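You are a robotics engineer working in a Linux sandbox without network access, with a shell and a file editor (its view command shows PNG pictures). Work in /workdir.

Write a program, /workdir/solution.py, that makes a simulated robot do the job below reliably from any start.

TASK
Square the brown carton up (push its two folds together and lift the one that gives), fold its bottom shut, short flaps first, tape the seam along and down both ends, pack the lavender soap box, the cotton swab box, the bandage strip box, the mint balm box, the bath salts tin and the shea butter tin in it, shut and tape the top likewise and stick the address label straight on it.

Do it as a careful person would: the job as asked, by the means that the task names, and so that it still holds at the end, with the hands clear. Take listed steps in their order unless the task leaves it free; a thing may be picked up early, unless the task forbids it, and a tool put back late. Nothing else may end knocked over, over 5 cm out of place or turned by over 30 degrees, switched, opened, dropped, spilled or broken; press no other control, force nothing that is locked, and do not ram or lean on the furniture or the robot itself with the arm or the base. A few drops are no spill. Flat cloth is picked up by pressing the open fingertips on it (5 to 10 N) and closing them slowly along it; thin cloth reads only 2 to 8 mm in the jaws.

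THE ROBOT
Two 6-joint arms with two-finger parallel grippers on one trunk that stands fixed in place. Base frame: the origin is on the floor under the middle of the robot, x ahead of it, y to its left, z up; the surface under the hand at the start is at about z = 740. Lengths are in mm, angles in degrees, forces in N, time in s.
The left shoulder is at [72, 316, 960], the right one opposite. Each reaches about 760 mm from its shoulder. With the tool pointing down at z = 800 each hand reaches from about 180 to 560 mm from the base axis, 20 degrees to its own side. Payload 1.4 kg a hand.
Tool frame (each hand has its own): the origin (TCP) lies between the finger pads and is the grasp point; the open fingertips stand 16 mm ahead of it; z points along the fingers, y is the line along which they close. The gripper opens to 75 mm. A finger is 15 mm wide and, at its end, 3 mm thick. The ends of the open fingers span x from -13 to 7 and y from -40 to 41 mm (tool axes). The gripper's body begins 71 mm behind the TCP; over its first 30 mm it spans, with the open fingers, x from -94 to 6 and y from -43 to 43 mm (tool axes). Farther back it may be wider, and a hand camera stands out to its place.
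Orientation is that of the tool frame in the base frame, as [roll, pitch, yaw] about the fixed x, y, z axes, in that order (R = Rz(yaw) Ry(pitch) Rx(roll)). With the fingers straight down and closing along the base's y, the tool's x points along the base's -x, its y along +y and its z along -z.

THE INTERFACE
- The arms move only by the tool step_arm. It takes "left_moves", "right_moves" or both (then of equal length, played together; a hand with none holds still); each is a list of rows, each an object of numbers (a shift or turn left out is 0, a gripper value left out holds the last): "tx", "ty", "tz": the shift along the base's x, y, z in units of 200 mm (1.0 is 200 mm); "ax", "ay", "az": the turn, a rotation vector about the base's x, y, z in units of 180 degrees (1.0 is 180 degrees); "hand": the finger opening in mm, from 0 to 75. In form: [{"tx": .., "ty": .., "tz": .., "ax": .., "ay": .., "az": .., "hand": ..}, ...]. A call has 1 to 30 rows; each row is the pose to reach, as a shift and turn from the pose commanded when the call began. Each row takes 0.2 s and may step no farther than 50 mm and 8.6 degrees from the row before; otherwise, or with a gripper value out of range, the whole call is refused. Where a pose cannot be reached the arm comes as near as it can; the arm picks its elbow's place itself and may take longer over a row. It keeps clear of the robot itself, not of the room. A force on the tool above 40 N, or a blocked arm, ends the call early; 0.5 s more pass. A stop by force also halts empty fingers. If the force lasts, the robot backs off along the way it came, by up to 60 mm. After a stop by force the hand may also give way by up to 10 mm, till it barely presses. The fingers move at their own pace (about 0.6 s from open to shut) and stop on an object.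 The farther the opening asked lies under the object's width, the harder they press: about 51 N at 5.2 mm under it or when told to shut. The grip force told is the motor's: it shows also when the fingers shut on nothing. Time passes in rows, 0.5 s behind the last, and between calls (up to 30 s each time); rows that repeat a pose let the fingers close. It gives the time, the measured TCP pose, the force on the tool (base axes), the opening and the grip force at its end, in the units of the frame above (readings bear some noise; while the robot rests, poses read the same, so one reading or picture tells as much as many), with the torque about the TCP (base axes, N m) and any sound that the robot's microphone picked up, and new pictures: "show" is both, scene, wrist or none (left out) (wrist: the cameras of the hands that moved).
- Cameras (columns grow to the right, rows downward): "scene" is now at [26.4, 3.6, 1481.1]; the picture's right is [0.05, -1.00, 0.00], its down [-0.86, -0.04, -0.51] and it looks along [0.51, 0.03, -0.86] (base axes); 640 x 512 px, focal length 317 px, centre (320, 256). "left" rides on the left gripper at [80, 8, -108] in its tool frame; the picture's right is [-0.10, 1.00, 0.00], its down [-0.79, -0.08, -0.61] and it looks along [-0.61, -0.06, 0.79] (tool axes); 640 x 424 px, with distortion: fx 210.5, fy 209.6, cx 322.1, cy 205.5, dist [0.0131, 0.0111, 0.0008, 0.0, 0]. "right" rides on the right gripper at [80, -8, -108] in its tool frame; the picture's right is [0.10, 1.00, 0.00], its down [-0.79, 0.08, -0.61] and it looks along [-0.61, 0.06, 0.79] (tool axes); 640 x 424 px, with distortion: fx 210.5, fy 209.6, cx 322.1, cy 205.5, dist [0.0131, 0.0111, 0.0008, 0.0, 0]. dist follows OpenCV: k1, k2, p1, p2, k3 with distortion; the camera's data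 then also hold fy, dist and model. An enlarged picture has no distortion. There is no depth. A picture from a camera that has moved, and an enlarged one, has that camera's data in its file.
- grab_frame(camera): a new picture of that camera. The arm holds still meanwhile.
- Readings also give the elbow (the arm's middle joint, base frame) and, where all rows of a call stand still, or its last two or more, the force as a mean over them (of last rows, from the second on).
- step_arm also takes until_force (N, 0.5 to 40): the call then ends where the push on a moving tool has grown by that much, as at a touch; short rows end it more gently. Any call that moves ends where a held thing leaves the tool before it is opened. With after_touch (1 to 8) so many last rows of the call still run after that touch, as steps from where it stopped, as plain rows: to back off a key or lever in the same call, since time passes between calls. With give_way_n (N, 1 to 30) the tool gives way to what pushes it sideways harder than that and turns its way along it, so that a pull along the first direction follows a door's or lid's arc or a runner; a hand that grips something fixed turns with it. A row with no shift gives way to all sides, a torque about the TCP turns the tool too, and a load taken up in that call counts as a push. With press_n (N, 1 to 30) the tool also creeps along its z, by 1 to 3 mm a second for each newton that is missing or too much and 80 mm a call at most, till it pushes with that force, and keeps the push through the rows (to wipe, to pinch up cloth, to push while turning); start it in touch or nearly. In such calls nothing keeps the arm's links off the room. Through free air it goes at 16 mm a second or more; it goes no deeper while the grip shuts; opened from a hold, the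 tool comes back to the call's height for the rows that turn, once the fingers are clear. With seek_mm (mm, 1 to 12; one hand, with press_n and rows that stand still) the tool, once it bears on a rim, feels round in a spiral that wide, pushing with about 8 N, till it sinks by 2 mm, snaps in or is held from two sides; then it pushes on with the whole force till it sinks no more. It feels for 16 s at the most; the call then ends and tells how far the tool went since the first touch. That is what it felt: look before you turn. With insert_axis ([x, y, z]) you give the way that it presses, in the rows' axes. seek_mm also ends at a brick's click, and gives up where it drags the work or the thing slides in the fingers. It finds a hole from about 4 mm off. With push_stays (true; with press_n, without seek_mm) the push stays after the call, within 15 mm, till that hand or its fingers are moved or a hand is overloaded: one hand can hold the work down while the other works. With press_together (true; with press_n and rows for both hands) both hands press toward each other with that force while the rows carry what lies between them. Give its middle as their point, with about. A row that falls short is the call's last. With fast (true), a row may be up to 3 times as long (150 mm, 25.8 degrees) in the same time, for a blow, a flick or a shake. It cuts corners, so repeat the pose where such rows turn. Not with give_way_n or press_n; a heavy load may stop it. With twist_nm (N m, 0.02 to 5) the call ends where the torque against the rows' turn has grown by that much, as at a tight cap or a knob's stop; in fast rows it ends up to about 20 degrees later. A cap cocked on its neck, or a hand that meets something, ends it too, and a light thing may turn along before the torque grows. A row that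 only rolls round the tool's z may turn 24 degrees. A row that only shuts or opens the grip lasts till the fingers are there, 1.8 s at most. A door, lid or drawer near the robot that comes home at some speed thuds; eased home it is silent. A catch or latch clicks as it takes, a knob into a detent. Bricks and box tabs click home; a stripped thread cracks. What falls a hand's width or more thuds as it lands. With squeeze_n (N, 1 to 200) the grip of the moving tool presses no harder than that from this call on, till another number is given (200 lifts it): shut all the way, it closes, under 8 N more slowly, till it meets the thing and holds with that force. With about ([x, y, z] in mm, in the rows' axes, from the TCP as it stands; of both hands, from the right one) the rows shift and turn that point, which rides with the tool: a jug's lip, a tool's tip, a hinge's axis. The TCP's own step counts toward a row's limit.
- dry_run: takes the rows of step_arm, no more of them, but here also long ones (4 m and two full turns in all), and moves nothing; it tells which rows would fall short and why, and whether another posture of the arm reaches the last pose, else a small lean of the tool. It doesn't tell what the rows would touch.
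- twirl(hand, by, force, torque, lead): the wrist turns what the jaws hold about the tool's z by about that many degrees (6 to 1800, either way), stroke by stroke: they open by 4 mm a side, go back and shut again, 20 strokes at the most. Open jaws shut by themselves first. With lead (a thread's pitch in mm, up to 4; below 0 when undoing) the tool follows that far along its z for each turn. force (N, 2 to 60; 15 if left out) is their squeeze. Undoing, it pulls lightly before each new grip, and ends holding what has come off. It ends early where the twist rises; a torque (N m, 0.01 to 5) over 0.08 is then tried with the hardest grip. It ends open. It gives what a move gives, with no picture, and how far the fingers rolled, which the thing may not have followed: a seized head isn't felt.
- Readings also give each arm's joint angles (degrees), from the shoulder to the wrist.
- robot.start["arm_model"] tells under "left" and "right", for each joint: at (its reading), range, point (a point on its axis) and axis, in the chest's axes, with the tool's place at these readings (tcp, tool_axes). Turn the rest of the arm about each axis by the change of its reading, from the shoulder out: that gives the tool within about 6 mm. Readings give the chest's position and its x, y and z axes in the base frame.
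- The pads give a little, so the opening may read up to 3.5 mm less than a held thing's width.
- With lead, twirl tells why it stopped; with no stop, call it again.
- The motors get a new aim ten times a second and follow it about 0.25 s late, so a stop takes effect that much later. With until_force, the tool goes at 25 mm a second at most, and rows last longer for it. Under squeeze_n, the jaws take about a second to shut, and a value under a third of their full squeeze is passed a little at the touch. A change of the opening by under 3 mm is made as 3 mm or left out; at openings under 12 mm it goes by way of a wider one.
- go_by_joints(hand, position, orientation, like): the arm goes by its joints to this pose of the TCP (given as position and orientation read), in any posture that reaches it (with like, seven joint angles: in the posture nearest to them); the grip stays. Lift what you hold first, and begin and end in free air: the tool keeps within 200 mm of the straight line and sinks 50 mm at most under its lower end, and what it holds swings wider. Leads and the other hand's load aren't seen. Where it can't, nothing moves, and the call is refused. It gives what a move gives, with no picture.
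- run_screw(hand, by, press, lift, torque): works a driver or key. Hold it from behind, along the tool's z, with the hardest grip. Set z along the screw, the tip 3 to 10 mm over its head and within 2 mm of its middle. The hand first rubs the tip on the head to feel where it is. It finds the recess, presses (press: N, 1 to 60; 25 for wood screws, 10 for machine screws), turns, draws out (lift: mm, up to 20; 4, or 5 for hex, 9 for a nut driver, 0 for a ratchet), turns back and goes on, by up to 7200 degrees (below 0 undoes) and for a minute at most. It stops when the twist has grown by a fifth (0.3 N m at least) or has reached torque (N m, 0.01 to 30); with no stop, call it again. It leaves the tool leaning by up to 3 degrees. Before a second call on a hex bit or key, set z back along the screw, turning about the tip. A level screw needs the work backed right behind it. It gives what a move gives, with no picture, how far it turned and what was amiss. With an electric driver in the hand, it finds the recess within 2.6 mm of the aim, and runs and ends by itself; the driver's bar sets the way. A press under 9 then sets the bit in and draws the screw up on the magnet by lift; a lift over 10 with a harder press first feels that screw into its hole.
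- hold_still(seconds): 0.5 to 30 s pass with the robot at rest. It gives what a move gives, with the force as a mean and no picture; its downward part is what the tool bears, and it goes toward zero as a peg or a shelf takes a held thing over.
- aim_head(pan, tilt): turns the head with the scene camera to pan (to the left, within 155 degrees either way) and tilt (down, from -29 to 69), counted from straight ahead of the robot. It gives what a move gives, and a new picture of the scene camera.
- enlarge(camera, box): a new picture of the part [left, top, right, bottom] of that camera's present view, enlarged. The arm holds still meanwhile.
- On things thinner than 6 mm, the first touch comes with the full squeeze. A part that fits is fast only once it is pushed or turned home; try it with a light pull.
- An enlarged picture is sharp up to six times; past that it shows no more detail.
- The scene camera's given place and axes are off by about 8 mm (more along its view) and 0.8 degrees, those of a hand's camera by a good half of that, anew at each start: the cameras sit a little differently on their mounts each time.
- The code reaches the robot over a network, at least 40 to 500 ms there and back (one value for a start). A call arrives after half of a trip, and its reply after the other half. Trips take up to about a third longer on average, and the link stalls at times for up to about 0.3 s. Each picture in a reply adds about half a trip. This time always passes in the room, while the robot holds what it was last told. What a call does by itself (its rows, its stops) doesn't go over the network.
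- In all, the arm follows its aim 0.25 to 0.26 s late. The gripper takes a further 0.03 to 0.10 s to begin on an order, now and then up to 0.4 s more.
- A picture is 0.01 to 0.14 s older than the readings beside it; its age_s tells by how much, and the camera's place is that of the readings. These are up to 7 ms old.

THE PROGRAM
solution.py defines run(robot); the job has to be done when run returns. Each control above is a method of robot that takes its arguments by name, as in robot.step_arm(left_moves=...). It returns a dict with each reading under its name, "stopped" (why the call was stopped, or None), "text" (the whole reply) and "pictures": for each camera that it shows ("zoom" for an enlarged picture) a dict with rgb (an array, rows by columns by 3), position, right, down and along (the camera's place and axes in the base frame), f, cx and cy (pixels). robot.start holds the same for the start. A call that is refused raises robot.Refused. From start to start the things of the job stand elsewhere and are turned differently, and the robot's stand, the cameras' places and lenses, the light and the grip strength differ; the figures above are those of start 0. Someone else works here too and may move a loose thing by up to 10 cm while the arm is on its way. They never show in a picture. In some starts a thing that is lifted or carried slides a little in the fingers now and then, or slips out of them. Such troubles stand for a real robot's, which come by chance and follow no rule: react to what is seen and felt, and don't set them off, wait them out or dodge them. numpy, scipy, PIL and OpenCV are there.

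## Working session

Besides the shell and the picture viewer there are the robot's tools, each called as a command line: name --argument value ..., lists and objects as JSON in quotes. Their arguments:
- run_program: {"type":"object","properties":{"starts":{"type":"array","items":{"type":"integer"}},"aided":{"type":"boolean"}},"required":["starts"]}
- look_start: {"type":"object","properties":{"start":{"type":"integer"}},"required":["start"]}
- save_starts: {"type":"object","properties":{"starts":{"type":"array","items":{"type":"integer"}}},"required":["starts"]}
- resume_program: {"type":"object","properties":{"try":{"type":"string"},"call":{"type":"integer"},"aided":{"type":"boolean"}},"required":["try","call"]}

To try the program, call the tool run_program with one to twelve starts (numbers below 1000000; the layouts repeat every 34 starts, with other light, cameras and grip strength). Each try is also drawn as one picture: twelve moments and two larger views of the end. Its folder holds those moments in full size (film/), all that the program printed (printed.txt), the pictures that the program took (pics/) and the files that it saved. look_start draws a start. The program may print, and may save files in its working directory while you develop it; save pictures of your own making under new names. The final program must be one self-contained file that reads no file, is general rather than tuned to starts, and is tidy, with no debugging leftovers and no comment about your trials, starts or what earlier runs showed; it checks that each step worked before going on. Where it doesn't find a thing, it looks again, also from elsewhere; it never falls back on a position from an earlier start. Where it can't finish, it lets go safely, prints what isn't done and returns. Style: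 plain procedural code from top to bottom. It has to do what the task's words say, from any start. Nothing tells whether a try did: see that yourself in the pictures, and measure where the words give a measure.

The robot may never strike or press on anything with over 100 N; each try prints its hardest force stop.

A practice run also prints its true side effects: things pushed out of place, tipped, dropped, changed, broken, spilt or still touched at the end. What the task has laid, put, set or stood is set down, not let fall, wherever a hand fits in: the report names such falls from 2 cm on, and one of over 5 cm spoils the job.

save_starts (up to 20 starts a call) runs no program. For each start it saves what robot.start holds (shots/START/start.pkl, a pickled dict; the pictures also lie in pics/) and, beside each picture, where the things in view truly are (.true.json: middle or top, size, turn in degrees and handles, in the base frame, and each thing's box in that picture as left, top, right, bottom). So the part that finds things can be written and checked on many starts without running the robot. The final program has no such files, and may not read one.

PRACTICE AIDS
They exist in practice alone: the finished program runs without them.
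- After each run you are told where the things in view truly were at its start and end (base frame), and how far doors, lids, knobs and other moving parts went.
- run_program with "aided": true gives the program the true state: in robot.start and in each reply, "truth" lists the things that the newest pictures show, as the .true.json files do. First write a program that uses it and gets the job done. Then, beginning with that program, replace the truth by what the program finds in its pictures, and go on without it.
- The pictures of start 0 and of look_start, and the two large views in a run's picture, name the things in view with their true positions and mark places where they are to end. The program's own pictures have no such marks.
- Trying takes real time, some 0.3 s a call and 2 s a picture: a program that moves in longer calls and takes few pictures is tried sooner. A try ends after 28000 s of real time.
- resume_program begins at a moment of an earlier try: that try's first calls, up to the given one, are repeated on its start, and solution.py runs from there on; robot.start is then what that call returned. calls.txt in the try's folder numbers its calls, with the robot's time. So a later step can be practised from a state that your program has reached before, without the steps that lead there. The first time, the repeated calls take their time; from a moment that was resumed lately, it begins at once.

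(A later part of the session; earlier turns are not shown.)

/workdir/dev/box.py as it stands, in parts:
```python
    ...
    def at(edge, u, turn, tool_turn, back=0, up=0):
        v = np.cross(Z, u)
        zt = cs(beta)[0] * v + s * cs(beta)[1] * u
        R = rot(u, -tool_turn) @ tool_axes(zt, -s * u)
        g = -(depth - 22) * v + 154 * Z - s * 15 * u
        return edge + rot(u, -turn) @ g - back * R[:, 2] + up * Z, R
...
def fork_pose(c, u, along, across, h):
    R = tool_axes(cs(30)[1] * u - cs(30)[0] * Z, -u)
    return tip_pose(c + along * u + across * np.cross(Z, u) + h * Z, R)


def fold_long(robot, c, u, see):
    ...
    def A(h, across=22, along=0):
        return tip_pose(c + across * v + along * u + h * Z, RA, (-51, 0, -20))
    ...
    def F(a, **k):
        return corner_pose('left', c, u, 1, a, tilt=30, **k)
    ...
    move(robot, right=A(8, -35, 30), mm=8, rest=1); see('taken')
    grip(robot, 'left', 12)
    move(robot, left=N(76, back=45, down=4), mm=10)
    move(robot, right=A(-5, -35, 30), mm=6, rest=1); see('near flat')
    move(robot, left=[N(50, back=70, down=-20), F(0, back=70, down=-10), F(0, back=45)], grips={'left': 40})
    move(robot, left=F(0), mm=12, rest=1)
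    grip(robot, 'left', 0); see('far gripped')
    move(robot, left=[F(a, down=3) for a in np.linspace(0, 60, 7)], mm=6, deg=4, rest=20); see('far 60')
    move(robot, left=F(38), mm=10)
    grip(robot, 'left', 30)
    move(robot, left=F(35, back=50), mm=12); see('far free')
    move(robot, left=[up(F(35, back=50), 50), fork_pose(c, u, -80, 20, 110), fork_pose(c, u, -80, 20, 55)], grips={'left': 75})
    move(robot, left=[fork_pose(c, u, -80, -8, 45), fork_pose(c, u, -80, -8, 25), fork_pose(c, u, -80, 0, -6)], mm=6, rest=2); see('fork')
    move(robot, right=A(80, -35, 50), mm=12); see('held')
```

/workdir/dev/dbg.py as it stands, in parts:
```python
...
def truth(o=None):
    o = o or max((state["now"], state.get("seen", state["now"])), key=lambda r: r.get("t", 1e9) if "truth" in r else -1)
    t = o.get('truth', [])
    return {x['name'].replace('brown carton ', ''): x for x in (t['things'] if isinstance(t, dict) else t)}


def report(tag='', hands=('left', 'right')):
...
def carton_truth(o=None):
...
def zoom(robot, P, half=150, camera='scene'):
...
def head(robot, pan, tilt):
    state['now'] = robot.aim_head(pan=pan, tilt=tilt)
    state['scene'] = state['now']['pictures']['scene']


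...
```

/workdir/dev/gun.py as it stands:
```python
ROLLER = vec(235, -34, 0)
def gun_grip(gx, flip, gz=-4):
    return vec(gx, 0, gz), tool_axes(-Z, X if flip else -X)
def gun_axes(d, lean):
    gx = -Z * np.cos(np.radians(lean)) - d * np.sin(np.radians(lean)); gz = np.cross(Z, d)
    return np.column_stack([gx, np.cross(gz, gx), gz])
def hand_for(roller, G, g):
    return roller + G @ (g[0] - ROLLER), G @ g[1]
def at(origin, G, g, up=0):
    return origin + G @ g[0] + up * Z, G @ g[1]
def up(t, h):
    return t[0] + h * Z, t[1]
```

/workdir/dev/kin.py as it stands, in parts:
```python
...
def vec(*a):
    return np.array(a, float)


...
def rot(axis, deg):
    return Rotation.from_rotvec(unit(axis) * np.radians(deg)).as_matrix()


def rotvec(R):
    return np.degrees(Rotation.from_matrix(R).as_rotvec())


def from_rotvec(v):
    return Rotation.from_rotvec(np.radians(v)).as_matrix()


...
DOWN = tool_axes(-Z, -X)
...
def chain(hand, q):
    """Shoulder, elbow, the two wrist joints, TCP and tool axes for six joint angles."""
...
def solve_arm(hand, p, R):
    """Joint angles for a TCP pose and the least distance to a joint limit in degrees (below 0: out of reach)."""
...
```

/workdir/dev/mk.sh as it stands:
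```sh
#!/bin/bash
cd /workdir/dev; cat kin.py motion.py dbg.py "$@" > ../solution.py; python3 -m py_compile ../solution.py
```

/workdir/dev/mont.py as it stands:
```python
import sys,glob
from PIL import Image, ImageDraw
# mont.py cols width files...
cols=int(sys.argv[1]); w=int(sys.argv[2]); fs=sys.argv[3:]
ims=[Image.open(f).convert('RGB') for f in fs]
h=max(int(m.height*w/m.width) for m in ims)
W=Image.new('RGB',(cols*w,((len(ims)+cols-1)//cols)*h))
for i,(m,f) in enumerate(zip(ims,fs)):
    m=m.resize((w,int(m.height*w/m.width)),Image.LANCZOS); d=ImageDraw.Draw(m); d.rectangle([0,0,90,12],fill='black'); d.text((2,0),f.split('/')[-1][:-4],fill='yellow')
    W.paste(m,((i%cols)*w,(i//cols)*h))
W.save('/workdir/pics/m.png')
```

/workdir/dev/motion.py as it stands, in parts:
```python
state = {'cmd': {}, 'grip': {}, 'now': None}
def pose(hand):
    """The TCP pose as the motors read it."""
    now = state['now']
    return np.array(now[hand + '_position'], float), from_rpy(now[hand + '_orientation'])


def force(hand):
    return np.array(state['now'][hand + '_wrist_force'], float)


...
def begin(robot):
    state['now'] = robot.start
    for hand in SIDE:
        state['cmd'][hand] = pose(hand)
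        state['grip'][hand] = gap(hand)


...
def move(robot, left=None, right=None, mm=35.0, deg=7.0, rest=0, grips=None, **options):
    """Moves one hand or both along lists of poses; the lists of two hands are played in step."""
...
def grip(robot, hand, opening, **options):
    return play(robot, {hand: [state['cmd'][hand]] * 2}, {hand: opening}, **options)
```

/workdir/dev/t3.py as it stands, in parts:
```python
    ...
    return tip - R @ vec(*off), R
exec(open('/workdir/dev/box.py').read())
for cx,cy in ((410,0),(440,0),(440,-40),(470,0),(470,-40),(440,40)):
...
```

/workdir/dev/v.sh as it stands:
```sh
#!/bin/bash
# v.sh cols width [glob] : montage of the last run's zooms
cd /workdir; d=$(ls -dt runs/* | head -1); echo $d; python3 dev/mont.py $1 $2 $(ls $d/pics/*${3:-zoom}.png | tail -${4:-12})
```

View /workdir/pics/m.png

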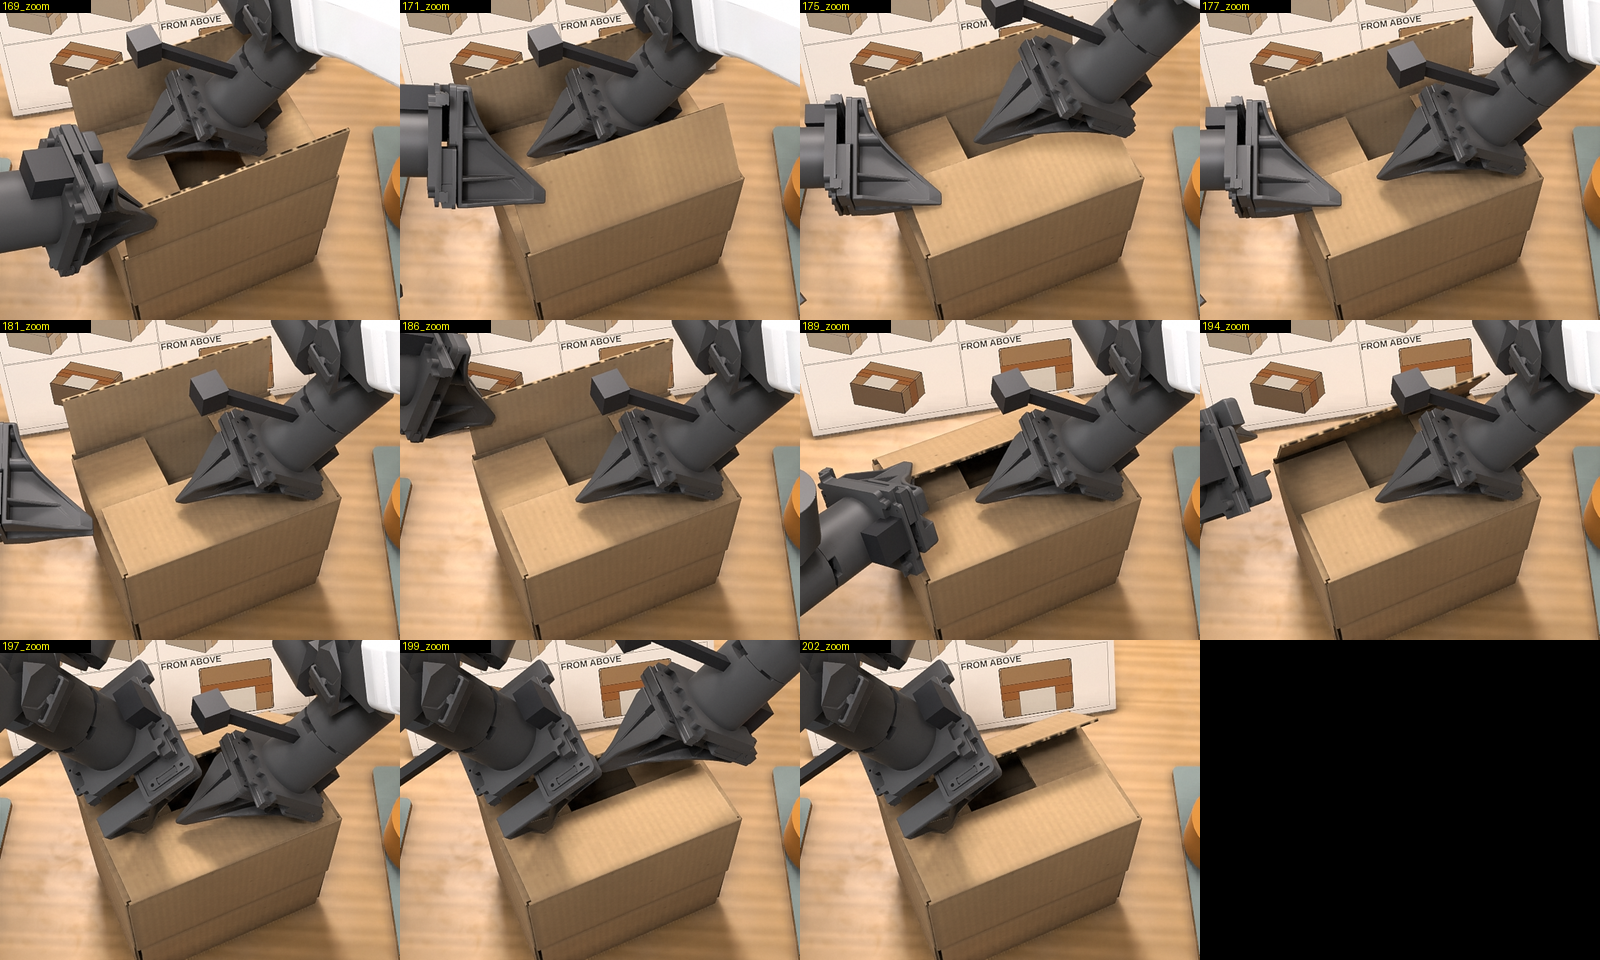

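```bash
cd /workdir; python3 - <<'E'
s=open('dev/box.py').read()
i=s.index("    move(robot, left=F(38), mm=10)")
s=s[:i]+'''    move(robot, right=A(70, -35, 30), mm=12)
    move(robot, right=A(70, 0, 35), grips={'right': 44}, rest=1)
    move(robot, right=A(28, 0, 35), mm=8, rest=1); see('on both')
    grip(robot, 'left', 12)
    move(robot, left=F(60, back=45, down=3), mm=10)
    move(robot, right=A(-8, 0, 35), mm=6, rest=1); see('both flat')
    move(robot, left=[up(F(60, back=45), 40), fork_pose(c, u, -85, 0, 60), fork_pose(c, u, -85, 0, 20)], grips={'left': 50})
    move(robot, left=fork_pose(c, u, -85, 0, -9), mm=6, rest=2); see('fork')
    move(robot, right=A(80, 0, 50), mm=12); see('held')
'''
open('dev/box.py','w').write(s)
E
cat > dev/e9.py <<'E'
def run(robot):
    begin(robot)
    head(robot, 0, 58)
    u = rot(Z, -65) @ X; v = np.cross(Z, u)
    c = vec(371, -26, 912) + 77 * v
    def see(tag):
        if tag in ('on both', 'both flat', 'fork', 'held'):
            report(tag); zoom(robot, c, 200); carton_truth()
    fold_long(robot, c, u, see)
    move(robot, right=(vec(300, -300, 1050), DOWN))
    O, G = vec(360, -289, 778), np.eye(3)
    g = gun_grip(25, False)
    def see(tag, P):
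        report(tag, ['right']); zoom(robot, P, 200); print(truth().get('red tape gun'))
    move(robot, right=[at(O, G, g, 150), at(O, G, g, 50)], grips={'right': 50})
    move(robot, right=at(O, G, g), mm=12)
    grip(robot, 'right', 0, squeeze_n=200)
    move(robot, right=at(O, G, g, 110), mm=15)
    O2, G2 = vec(338, -235, 778), rot(Z, -90)
    move(robot, right=at(O2, G2, g, 110), mm=15, deg=5, rest=2)
    move(robot, right=at(O2, G2, g, 2), mm=10, rest=2); see('down', O2 - 100 * Y)
    grip(robot, 'right', 50)
    g2 = gun_grip(52, True)
    move(robot, right=[at(O2, G2, g, 70), at(O2, G2, g2, 70)]); see('above', O2 - 100 * Y)
    move(robot, right=at(O2, G2, g2), mm=12)
    grip(robot, 'right', 0); see('gripped', O2 - 100 * Y)
    move(robot, right=at(O2, G2, g2, 190), mm=15, rest=2); see('lifted', O2 - 100 * Y + 150 * Z)
    move(robot, right=hand_for(c + 190 * u - 40 * Z, gun_axes(-u, 0), g2), mm=20, deg=5, rest=2); see('ready', c + 100 * u + 30 * Z)
E
dev/mk.sh box.py gun.py e9.py
```

```text
(no output)
```

resume_program --try "035_start0" --call 136 --aided true

```text
start 0: the program ran to its end; ended at 322 s after 48 calls; force stops 0; side effects: cp gun is still touched; care carton back bottom is still touched; care carton front bottom is still touched; picture: runs/038_start0/film.png
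truly, at the start (base frame, mm): brown carton middle [428.0, 104.0, 742.0], turned -101.0 degrees; lavender soap box middle [505.0, 297.0, 763.0], turned 178.0 degrees; brown carton inside top [387.0, 111.0, 818.0], turned -101.0 degrees; cotton swab box middle [395.0, 300.0, 764.0], turned 178.0 degrees; bandage strip box middle [507.0, 382.0, 762.0], turned 178.0 degrees; mint balm box middle [397.0, 385.0, 766.0], turned 178.0 degrees; bath salts tin middle [510.0, 462.0, 773.0], turned 178.0 degrees; shea butter tin middle [400.0, 465.0, 766.0], turned 178.0 degrees; address label middle [480.0, -398.0, 824.0], turned -90.0 degrees; brown carton back bottom flap middle [316.0, -28.0, 751.0], turned to 0.0 degrees (shut 90.0, open 0.0); brown carton right bottom flap middle [313.0, -63.0, 744.0], turned to -0.0 degrees (shut 90.0, open 0.0); brown carton front bottom flap middle [343.0, 120.0, 742.0], turned to 0.0 degrees (shut 90.0, open 0.0); brown carton back wall middle [401.0, -44.0, 751.0], turned to 178.0 degrees (shut 90.0, open 0.0); brown carton left bottom flap middle [354.0, 153.0, 748.0], turned to 0.0 degrees (shut 90.0, open 0.0); brown carton left wall middle [435.0, 138.0, 748.0], turned to 2.0 degrees (shut 90.0, open 0.0); brown carton back top flap middle [485.0, -60.0, 751.0], turned to 0.0 degrees (shut 90.0, open 0.0)
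truly, at the end (base frame, mm): brown carton middle [368.0, -28.0, 864.0], turned -64.0 degrees; lavender soap box middle [505.0, 297.0, 763.0], turned 178.0 degrees; brown carton inside top [437.0, 6.0, 906.0], turned -64.0 degrees; cotton swab box middle [395.0, 300.0, 764.0], turned 178.0 degrees; bandage strip box middle [507.0, 382.0, 762.0], turned 178.0 degrees; mint balm box middle [397.0, 385.0, 766.0], turned 178.0 degrees; bath salts tin middle [510.0, 462.0, 773.0], turned 178.0 degrees; shea butter tin middle [400.0, 465.0, 766.0], turned 178.0 degrees; address label middle [480.0, -398.0, 824.0], turned -90.0 degrees; brown carton left bottom flap middle [404.0, 71.0, 908.0], turned to 90.0 degrees (shut 90.0, open 0.0); red tape gun middle [530.0, -210.0, 1004.0], turned 175.0 degrees; brown carton left wall middle [388.0, 105.0, 864.0], turned to 89.4 degrees (shut 90.0, open 0.0); brown carton back bottom flap middle [472.0, 22.0, 913.0], turned to 89.1 degrees (shut 90.0, open 0.0); brown carton front bottom flap middle [402.0, -11.0, 912.0], turned to 90.3 degrees (shut 90.0, open 0.0); brown carton back wall middle [506.0, 39.0, 864.0], turned to 90.6 degrees (shut 90.0, open 0.0); brown carton left top flap middle [388.0, 105.0, 782.0], turned to 1.0 degrees (shut 90.0, open 0.0)
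truly, parts that move: brown carton back bottom flap turns from 90 (shut) to 0 (open) degrees: 0 at the start, -1.5 to 89.1 on the way, 89.1 at the end; brown carton right bottom flap turns from 90 (shut) to 0 (open) degrees: -0 at the start, -0 to 97.4 on the way, 90 at the end; brown carton front bottom flap turns from 90 (shut) to 0 (open) degrees: 0 at the start, -1.6 to 90.3 on the way, 90.3 at the end; brown carton back wall turns from 90 (shut) to 0 (open) degrees: 178 at the start, 89.4 to 178 on the way, 90.6 at the end; brown carton left bottom flap turns from 90 (shut) to 0 (open) degrees: 0 at the start, 0 to 95.7 on the way, 90 at the end; brown carton left wall turns from 90 (shut) to 0 (open) degrees: 2 at the start, 2 to 90.6 on the way, 89.4 at the end; brown carton back top flap turns from 90 (shut) to 0 (open) degrees: 0 at the start, 0 to 0 on the way, 0 at the end; brown carton right wall turns from 90 (shut) to 0 (open) degrees: 87.4 at the start, 87.4 to 90.3 on the way, 89.1 at the end
[265.0] on both | l p[425. 106. 936.] e[-0. -2. -0.] a[-1.  1. -0.] F[ 0. -0.  2.] g3 | r p[442.  24. 960.] e[4. 1. 3.] a[ 1. -1. -0.] F[-6. -1.  3.] g44
   T: c[369.0, -26.0, 864.0] y-65.0 t90 sz[220.0, 96.0, 4.0] lbf=89 bbf=60 fbf=68 lw=89 rbf=88 bw=91 ltf=1 
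[270.3] both flat | l p[393. 134. 948.] e[ 2. -1. -0.] a[-0.  0.  0.] F[ 2. -1. -1.] g12 | r p[443.  28. 937.] e[ 4.  4. 15.] a[ 2. -2. -0.] F[ 0. -1. 16.] g43
   T: c[368.0, -28.0, 864.0] y-64.0 t90 sz[220.0, 96.0, 4.0] bbf=84 fbf=90 lbf=90 lw=89 rbf=90 bw=91 rw=89 
[275.9] fork | l p[400.  89. 926.] e[-1. -2.  9.] a[-1.  0. -1.] F[-4.  6. 24.] g50 | r p[443.  28. 937.] e[ 4.  4. 15.] a[ 2. -1. -1.] F[ 2. -0. 15.] g43
   T: c[367.0, -28.0, 864.0] y-64.0 t90 sz[220.0, 96.0, 4.0] lbf=90 bbf=89 fbf=90 lw=89 rbf=90 bw=91 ltf=1 
[278.6] held | l p[400.  89. 926.] e[-1. -2.  9.] a[-1.  0. -1.] F[-4.  7. 23.] g50 | r p[ 445.   10. 1011.] e[-0. -0.  1.] a[ 0.  0. -1.] F[-7. -1. -2.] g44
   T: c[367.0, -28.0, 864.0] y-64.0 t90 sz[220.0, 96.0, 4.0] lbf=90 lw=89 bbf=89 fbf=90 rbf=90 bw=91 ltf=1 
[298.3] down | r p[ 334. -257.  777.] e[-4.  3.  1.] a[0. 0. 0.] F[1. 3. 2.] g22
{'name': 'red tape gun', 'centre': [351.0, -325.0, 782.0], 'size': [307.0, 125.0, 58.0], 'yaw': -90.0, 'tilt': 2, 'foot_top_z': [748.0, 816.0], 'handles': [[334.0, -232.0, 783.0]]}
[307.1] above | r p[ 339. -286.  843.] e[ 1.  1. -1.] a[ 0.  1. -1.] F[ 2. -1. -0.] g50
{'name': 'red tape gun', 'centre': [352.0, -324.0, 778.0], 'size': [307.0, 125.0, 58.0], 'yaw': -91.0, 'tilt': 0, 'foot_top_z': [749.0, 807.0], 'handles': [[336.0, -231.0, 778.0]]}
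[311.1] gripped | r p[ 336. -287.  774.] e[-2.  0.  0.] a[ 0.  1. -1.] F[2. 0. 3.] g22
{'name': 'red tape gun', 'centre': [353.0, -324.0, 778.0], 'size': [307.0, 125.0, 58.0], 'yaw': -91.0, 'tilt': 1, 'foot_top_z': [748.0, 808.0], 'handles': [[338.0, -230.0, 778.0]]}
[315.1] lifted | r p[ 338. -284.  958.] e[ 0.  3. -6.] a[ 2.  1. -1.] F[ 0.  0. -5.] g22
{'name': 'red tape gun', 'centre': [354.0, -320.0, 960.0], 'size': [307.0, 125.0, 58.0], 'yaw': -91.0, 'tilt': 2, 'foot_top_z': [926.0, 994.0], 'handles': [[338.0, -226.0, 962.0]]}
[321.2] ready | r p[ 535. -194. 1034.] e[ -4.   0. -21.] a[0. 5. 0.] F[ 0.  0. -2.] g22
{'name': 'red tape gun', 'centre': [530.0, -210.0, 1004.0], 'size': [307.0, 125.0, 58.0], 'yaw': 175.0, 'tilt': 87, 'foot_top_z': [848.0, 1161.0], 'handles': [[528.0, -194.0, 1098.0]]}
```

```bash
cd /workdir; d=$(ls -dt runs/* | head -1); head -c 900 $d/printed.txt; tail -3 $d/calls.txt; dev/v.sh 3 520 zoom 9
```

```text
[265.0] on both | l p[425. 106. 936.] e[-0. -2. -0.] a[-1.  1. -0.] F[ 0. -0.  2.] g3 | r p[442.  24. 960.] e[4. 1. 3.] a[ 1. -1. -0.] F[-6. -1.  3.] g44
   T: c[369.0, -26.0, 864.0] y-65.0 t90 sz[220.0, 96.0, 4.0] lbf=89 bbf=60 fbf=68 lw=89 rbf=88 bw=91 ltf=1 
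[270.3] both flat | l p[393. 134. 948.] e[ 2. -1. -0.] a[-0.  0.  0.] F[ 2. -1. -1.] g12 | r p[443.  28. 937.] e[ 4.  4. 15.] a[ 2. -2. -0.] F[ 0. -1. 16.] g43
   T: c[368.0, -28.0, 864.0] y-64.0 t90 sz[220.0, 96.0, 4.0] bbf=84 fbf=90 lbf=90 lw=89 rbf=90 bw=91 rw=89 
[275.9] fork | l p[400.  89. 926.] e[-1. -2.  9.] a[-1.  0. -1.] F[-4.  6. 24.] g50 | r p[443.  28. 937.] e[ 4.  4. 15.] a[ 2. -1. -1.] F[ 2. -0. 15.] g43
   T: c[367.0, -28.0, 864.0] y-64.0 t90 sz[220.0, 96.0, 4.0] lbf=90 bbf=89 fbf=90 lw=89 rbf=90 bw=91 ltf=1 
[278.6] held | l p[400.  89. 926.] e[-1. -2.  9.] a[-1.  0. -1.] F[-4.  7. 23.] g50 | r p[ 445.   10. 1011.182 315.4 s enlarge
183 321.2 s step_arm
184 321.4 s enlarge
runs/038_start0
```

View /workdir/pics/m.png

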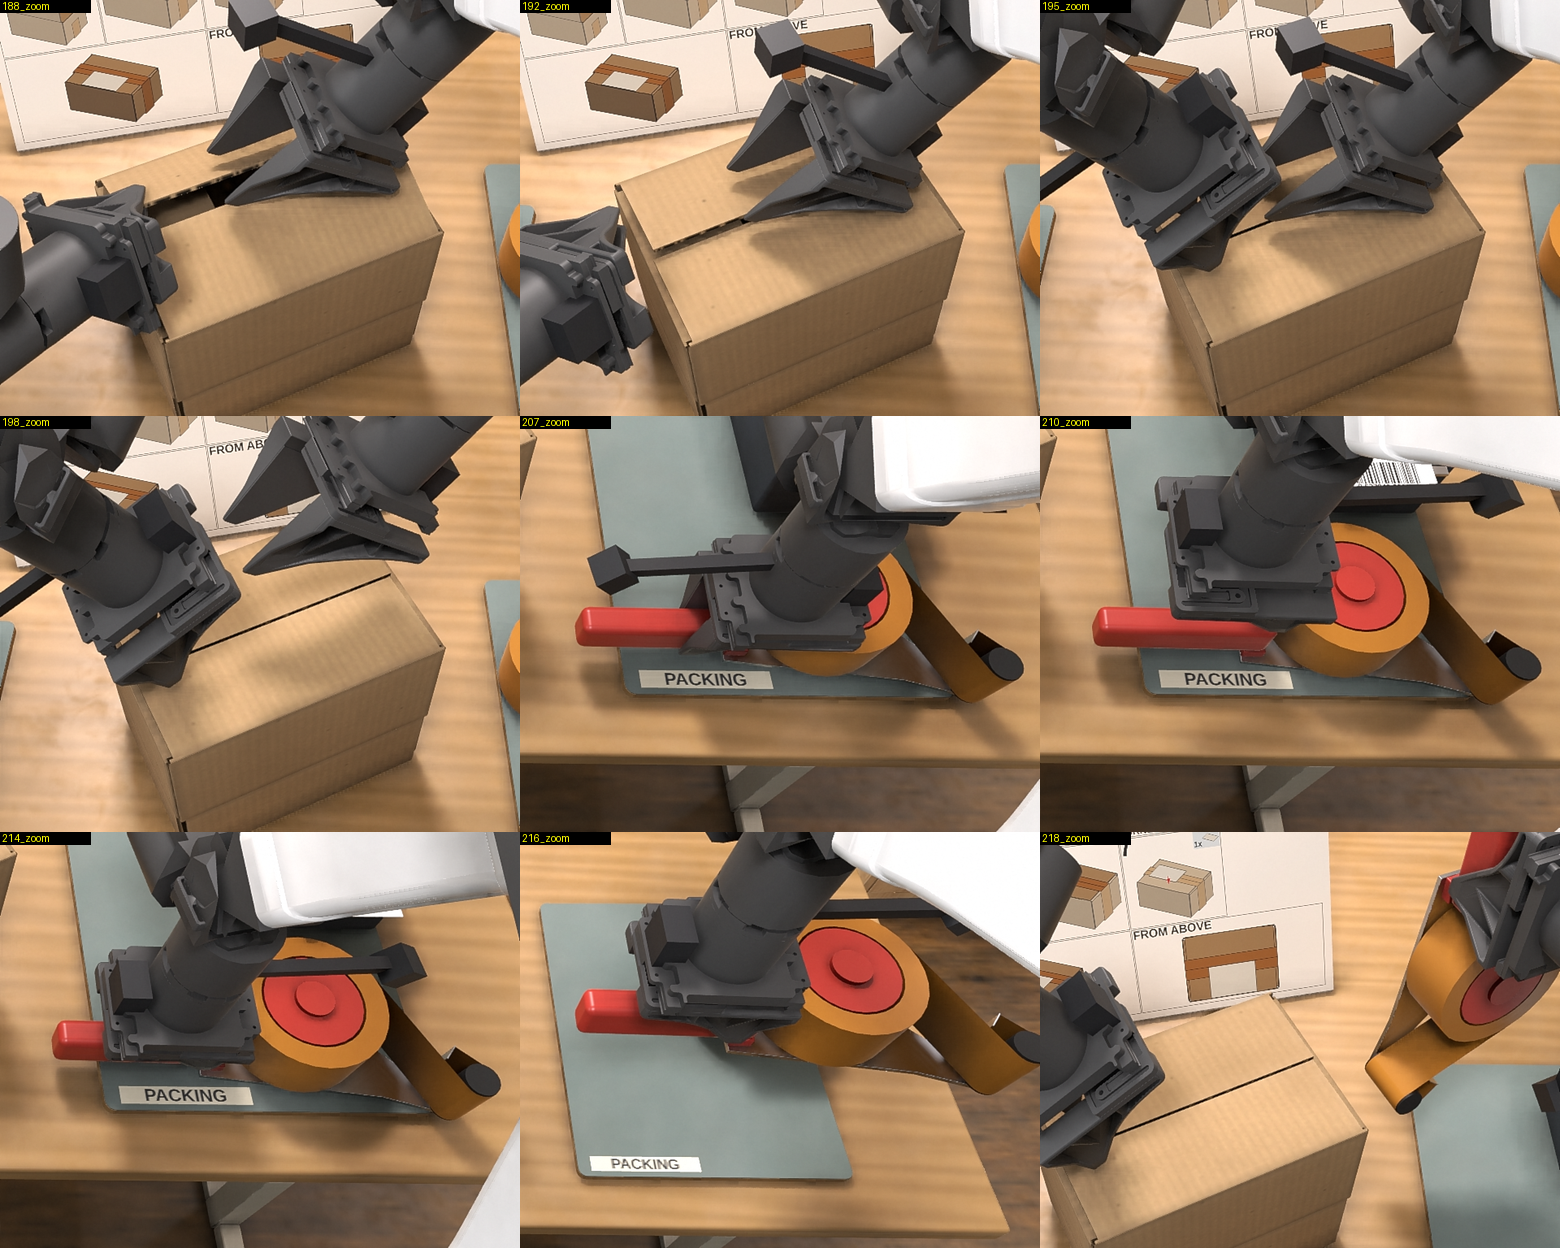

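```bash
cd /workdir
cat >> dev/motion.py <<'E'


def shifted(target, bias):
    return target[0] + bias[0], from_rotvec(bias[1]) @ target[1]


def settle(robot, hand, target, rounds=2):
    """Brings the read pose onto the target in free air; gives the shift and turn by which the command leads it."""
    for _ in range(rounds):
        (p, R), (pc, Rc) = pose(hand), state['cmd'][hand]
        bias = pc - p, rotvec(Rc @ R.T)
        move(robot, **{hand: shifted(target, bias)}, mm=15, deg=4, rest=1)
    return bias
E
cat > dev/e10.py <<'E'
def run(robot):
    begin(robot)
    u = rot(Z, -64) @ X; v = np.cross(Z, u); d = -u
    c = vec(437, 6, 914)
    g = gun_grip(52, True)
    state['cmd']['right'] = hand_for(vec(371, -26, 912) + 77 * (rot(Z, 25) @ X) + 190 * (rot(Z, -65) @ X) - 40 * Z, gun_axes(rot(Z, 115) @ X, 0), g)
    g = gun_grip(60, True)
    head(robot, -5, 55)
    def roller():
        p, R = pose('right'); G = R @ g[1].T
        r = p + G @ (ROLLER - g[0]) - c
        return vec(r @ u, r @ v, r[2])
    def see(tag, P, half=130):
        report(tag, ['right']); print('   roller', roller().round(0)); zoom(robot, P, half); T = carton_truth()
    def H(along, h, lean):
        return hand_for(c + along * u + h * Z, gun_axes(d, lean), g)
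    bias = settle(robot, 'right', H(150, -50, 0), 3); print(bias); see('start', c + 100 * u)
    print(truth().get('red tape gun'))
    def go(way, **k):
        move(robot, right=[shifted(H(*w), bias) for w in way], mm=5, deg=3, rest=1, **k)
    go([(100, -50, 0)]); see('pressed', c + 100 * u)
    go([(100, 0, 0)]); see('up', c + 100 * u)
    go([(100, 12, 0), (90, 10, 5), (70, -2, 10)]); see('over', c + 80 * u)
    go([(10, -5, 20)]); see('along', c + 60 * u)
    go([(10, 30, 20)]); see('lifted', c + 60 * u)
E
dev/mk.sh box.py gun.py e10.py
```

```text
(no output)
```

resume_program --try "038_start0" --call 184 --aided true

```text
start 0: the program ran to its end; ended at 346 s after 15 calls; force stops 0; side effects: cp gun is still touched; care carton back bottom is still touched; care carton front bottom is still touched; picture: runs/039_start0/film.png
truly, at the start (base frame, mm): brown carton middle [428.0, 104.0, 742.0], turned -101.0 degrees; lavender soap box middle [505.0, 297.0, 763.0], turned 178.0 degrees; brown carton inside top [387.0, 111.0, 818.0], turned -101.0 degrees; cotton swab box middle [395.0, 300.0, 764.0], turned 178.0 degrees; bandage strip box middle [507.0, 382.0, 762.0], turned 178.0 degrees; mint balm box middle [397.0, 385.0, 766.0], turned 178.0 degrees; bath salts tin middle [510.0, 462.0, 773.0], turned 178.0 degrees; shea butter tin middle [400.0, 465.0, 766.0], turned 178.0 degrees; address label middle [480.0, -398.0, 824.0], turned -90.0 degrees; brown carton back bottom flap middle [316.0, -28.0, 751.0], turned to 0.0 degrees (shut 90.0, open 0.0); brown carton right bottom flap middle [313.0, -63.0, 744.0], turned to -0.0 degrees (shut 90.0, open 0.0); brown carton front bottom flap middle [343.0, 120.0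, 742.0], turned to 0.0 degrees (shut 90.0, open 0.0); brown carton back wall middle [401.0, -44.0, 751.0], turned to 178.0 degrees (shut 90.0, open 0.0); brown carton left bottom flap middle [354.0, 153.0, 748.0], turned to 0.0 degrees (shut 90.0, open 0.0); brown carton left wall middle [435.0, 138.0, 748.0], turned to 2.0 degrees (shut 90.0, open 0.0); brown carton back top flap middle [485.0, -60.0, 751.0], turned to 0.0 degrees (shut 90.0, open 0.0)
truly, at the end (base frame, mm): brown carton middle [368.0, -28.0, 864.0], turned -64.0 degrees; lavender soap box middle [505.0, 297.0, 763.0], turned 178.0 degrees; brown carton inside top [437.0, 6.0, 906.0], turned -64.0 degrees; cotton swab box middle [395.0, 300.0, 764.0], turned 178.0 degrees; bandage strip box middle [507.0, 382.0, 762.0], turned 178.0 degrees; mint balm box middle [397.0, 385.0, 766.0], turned 178.0 degrees; bath salts tin middle [510.0, 462.0, 773.0], turned 178.0 degrees; shea butter tin middle [400.0, 465.0, 766.0], turned 178.0 degrees; address label middle [480.0, -398.0, 824.0], turned -90.0 degrees; brown carton left bottom flap middle [404.0, 71.0, 908.0], turned to 90.0 degrees (shut 90.0, open 0.0); red tape gun middle [438.0, -1.0, 1103.0], turned -57.0 degrees; brown carton left wall middle [388.0, 105.0, 864.0], turned to 89.5 degrees (shut 90.0, open 0.0); brown carton back bottom flap middle [472.0, 22.0, 913.0], turned to 89.2 degrees (shut 90.0, open 0.0); brown carton front bottom flap middle [402.0, -12.0, 912.0], turned to 90.3 degrees (shut 90.0, open 0.0); brown carton back wall middle [506.0, 39.0, 864.0], turned to 90.5 degrees (shut 90.0, open 0.0); brown carton left top flap middle [388.0, 105.0, 782.0], turned to 1.0 degrees (shut 90.0, open 0.0)
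truly, parts that move: brown carton back bottom flap turns from 90 (shut) to 0 (open) degrees: 0 at the start, -1.5 to 89.4 on the way, 89.2 at the end; brown carton right bottom flap turns from 90 (shut) to 0 (open) degrees: -0 at the start, -0 to 97.4 on the way, 90 at the end; brown carton front bottom flap turns from 90 (shut) to 0 (open) degrees: 0 at the start, -1.6 to 90.3 on the way, 90.3 at the end; brown carton back wall turns from 90 (shut) to 0 (open) degrees: 178 at the start, 89.4 to 178 on the way, 90.5 at the end; brown carton left bottom flap turns from 90 (shut) to 0 (open) degrees: 0 at the start, 0 to 95.7 on the way, 90 at the end; brown carton left wall turns from 90 (shut) to 0 (open) degrees: 2 at the start, 2 to 90.6 on the way, 89.5 at the end; brown carton back top flap turns from 90 (shut) to 0 (open) degrees: 0 at the start, 0 to 0 on the way, 0 at the end; brown carton right wall turns from 90 (shut) to 0 (open) degrees: 87.4 at the start, 87.4 to 90.3 on the way, 89.1 at the end
(array([ 2.58835577,  0.16989504, 25.6       ]), array([ 0.35399934, -5.61463425, -0.68063873]))
[326.6] start | r p[ 522. -158. 1040.] e[ -2.  -1. -25.] a[-0.  5.  0.] F[ 3. -0. -4.] g22
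   roller [151.   1. -49.]
   T: c[368.0, -28.0, 864.0] y-64.0 t90 sz[220.0, 96.0, 4.0] lbf=90 lw=89 bbf=89 fbf=90 bw=91 ltf=1 
{'name': 'red tape gun', 'centre': [520.0, -174.0, 1010.0], 'size': [307.0, 125.0, 58.0], 'yaw': 8.0, 'tilt': 92, 'foot_top_z': [855.0, 1165.0], 'handles': [[510.0, -159.0, 1103.0]]}
[329.9] pressed | r p[ 504. -124. 1042.] e[  2. -11. -22.] a[-4.  3. -2.] F[ 5. -2. -4.] g22
   roller [125.   2. -49.]
   T: c[368.0, -28.0, 864.0] y-64.0 t90 sz[220.0, 96.0, 4.0] lbf=90 lw=89 bbf=89 fbf=90 bw=91 ltf=1 
[333.2] up | r p[ 505. -118. 1096.] e[  3.  -6. -19.] a[-3.  3. -1.] F[-0. -1. -5.] g22
   roller [117.   8.   5.]
   T: c[368.0, -28.0, 864.0] y-64.0 t90 sz[220.0, 96.0, 4.0] lbf=90 lw=89 bbf=89 fbf=90 bw=91 ltf=1 
[337.4] over | r p[ 475.  -58. 1101.] e[ -1.   0. -15.] a[-1.  3.  0.] F[-1. -1. -2.] g22
   roller [74.  8.  8.]
   T: c[368.0, -28.0, 864.0] y-64.0 t90 sz[220.0, 96.0, 4.0] lbf=90 lw=89 bbf=89 fbf=90 bw=91 ltf=1 
[342.5] along | r p[ 434.   23. 1099.] e[ -1.  -1. -12.] a[-1.  2.  0.] F[-2. -4. -2.] g22
   roller [17. 10. 10.]
   T: c[368.0, -28.0, 864.0] y-64.0 t90 sz[220.0, 96.0, 4.0] lbf=90 lw=89 bbf=89 fbf=90 bw=91 ltf=1 
[345.1] lifted | r p[ 435.   24. 1126.] e[ -0.  -0. -20.] a[-2.  3.  0.] F[ 0. -0. -7.] g22
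   roller [18.  7. 37.]
   T: c[368.0, -28.0, 864.0] y-64.0 t90 sz[220.0, 96.0, 4.0] lbf=90 lw=90 bbf=89 fbf=90 bw=90 ltf=1
```

```bash
cd /workdir; d=$(ls -dt runs/* | head -1); head -c 700 $d/printed.txt; dev/v.sh 3 520 zoom 6
```

```text
(array([ 2.58835577,  0.16989504, 25.6       ]), array([ 0.35399934, -5.61463425, -0.68063873]))
[326.6] start | r p[ 522. -158. 1040.] e[ -2.  -1. -25.] a[-0.  5.  0.] F[ 3. -0. -4.] g22
   roller [151.   1. -49.]
   T: c[368.0, -28.0, 864.0] y-64.0 t90 sz[220.0, 96.0, 4.0] lbf=90 lw=89 bbf=89 fbf=90 bw=91 ltf=1 
{'name': 'red tape gun', 'centre': [520.0, -174.0, 1010.0], 'size': [307.0, 125.0, 58.0], 'yaw': 8.0, 'tilt': 92, 'foot_top_z': [855.0, 1165.0], 'handles': [[510.0, -159.0, 1103.0]]}
[329.9] pressed | r p[ 504. -124. 1042.] e[  2. -11. -22.] a[-4.  3. -2.] F[ 5. -2. -4.] g22
   roller [125.   2. -49.]
   T: c[368.0, -28.0, 864.0] y-64.0 t90 sz[220.0, 96.0, 4.0] lbf=90 lw=89 bbf=89 runs/039_start0
```

View /workdir/pics/m.png

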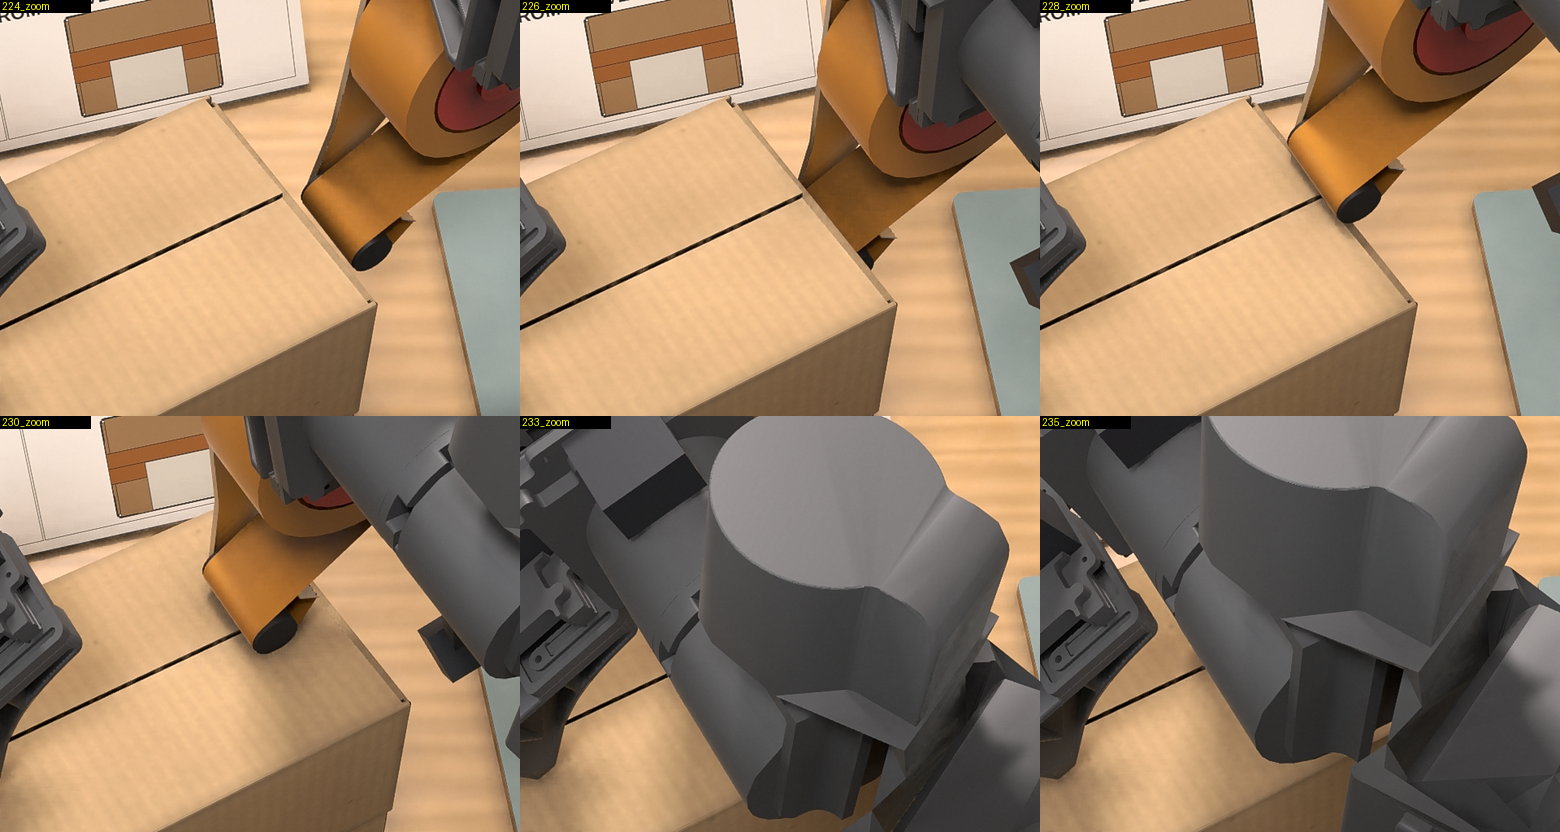

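```bash
cd /workdir; cat >> dev/kin.py <<'E'


def jacobian(hand, q):
    """Shift (mm) and turn (degrees) of the tool for one degree of each joint."""
    p, R = chain(hand, q)[4:]
    moved = [chain(hand, q + 0.01 * e)[4:] for e in np.eye(6)]
    return np.column_stack([np.r_[a - p, rotvec(B @ R.T)] / 0.01 for a, B in moved])
E
cat >> dev/dbg.py <<'E'


def joints_log(hand):
    n = state['now']
    q = solve_arm(hand, *pose(hand))[0]; qc = solve_arm(hand, *state['cmd'][hand])[0]
    J = jacobian(hand, q)
    tau = J[:3].T @ force(hand) * 0.0573 + J[3:].T @ vec(*n[hand + '_ft_torque'])
    print('   J', hand, json.dumps([(q - qc).round(2).tolist(), tau.round(2).tolist()]))
E
cat > dev/e10.py <<'E'
def run(robot):
    begin(robot)
    u = rot(Z, -64) @ X; v = np.cross(Z, u); d = -u
    c = vec(437, 6, 914)
    g = gun_grip(52, True)
    state['cmd']['right'] = hand_for(vec(371, -26, 912) + 77 * (rot(Z, 25) @ X) + 190 * (rot(Z, -65) @ X) - 40 * Z, gun_axes(rot(Z, 115) @ X, 0), g)
    g = gun_grip(60, True)
    head(robot, -5, 55)
    def roller():
        p, R = pose('right'); G = R @ g[1].T
        r = p + G @ (ROLLER - g[0]) - c
        return vec(r @ u, r @ v, r[2])
    def see(tag, P=None, half=130):
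        report(tag, ['right']); print('   roller', roller().round(0)); joints_log('right')
        if P is not None: zoom(robot, P, half)
    def H(along, h, lean, across=0):
        return hand_for(c + along * u + h * Z + across * v, gun_axes(d, lean), g)
    bias = settle(robot, 'right', H(150, 40, 0), 2)
    bias = settle(robot, 'right', H(95, 30, 15), 2); see('start', c + 60 * u)
    def press(target, dz, rounds=3):
        for _ in range(rounds):
            (p, R), (pc, Rc) = pose('right'), state['cmd']['right']
            b = (pc - p) * vec(1, 1, 0) + dz * Z, rotvec(Rc @ R.T)
            move(robot, right=shifted(target, b), mm=6, deg=2, rest=1); see(f'press {dz}')
    press(H(95, 12, 15), 0); press(H(95, 12, 15), -30); press(H(95, 12, 15), -60)
    zoom(robot, c + 60 * u, 130)
    press(H(70, 12, 15), -60, 1); zoom(robot, c + 60 * u, 130)
    press(H(40, 12, 15), -60, 1); zoom(robot, c + 60 * u, 130)
    move(robot, right=shifted(H(40, 50, 15), bias), mm=6, deg=2, rest=1); see('up', c + 60 * u)
    move(robot, right=shifted(H(170, 60, 0), bias), mm=10, deg=3, rest=1); see('away', c + 60 * u)
E
dev/mk.sh box.py gun.py e10.py
```

```text
(no output)
```

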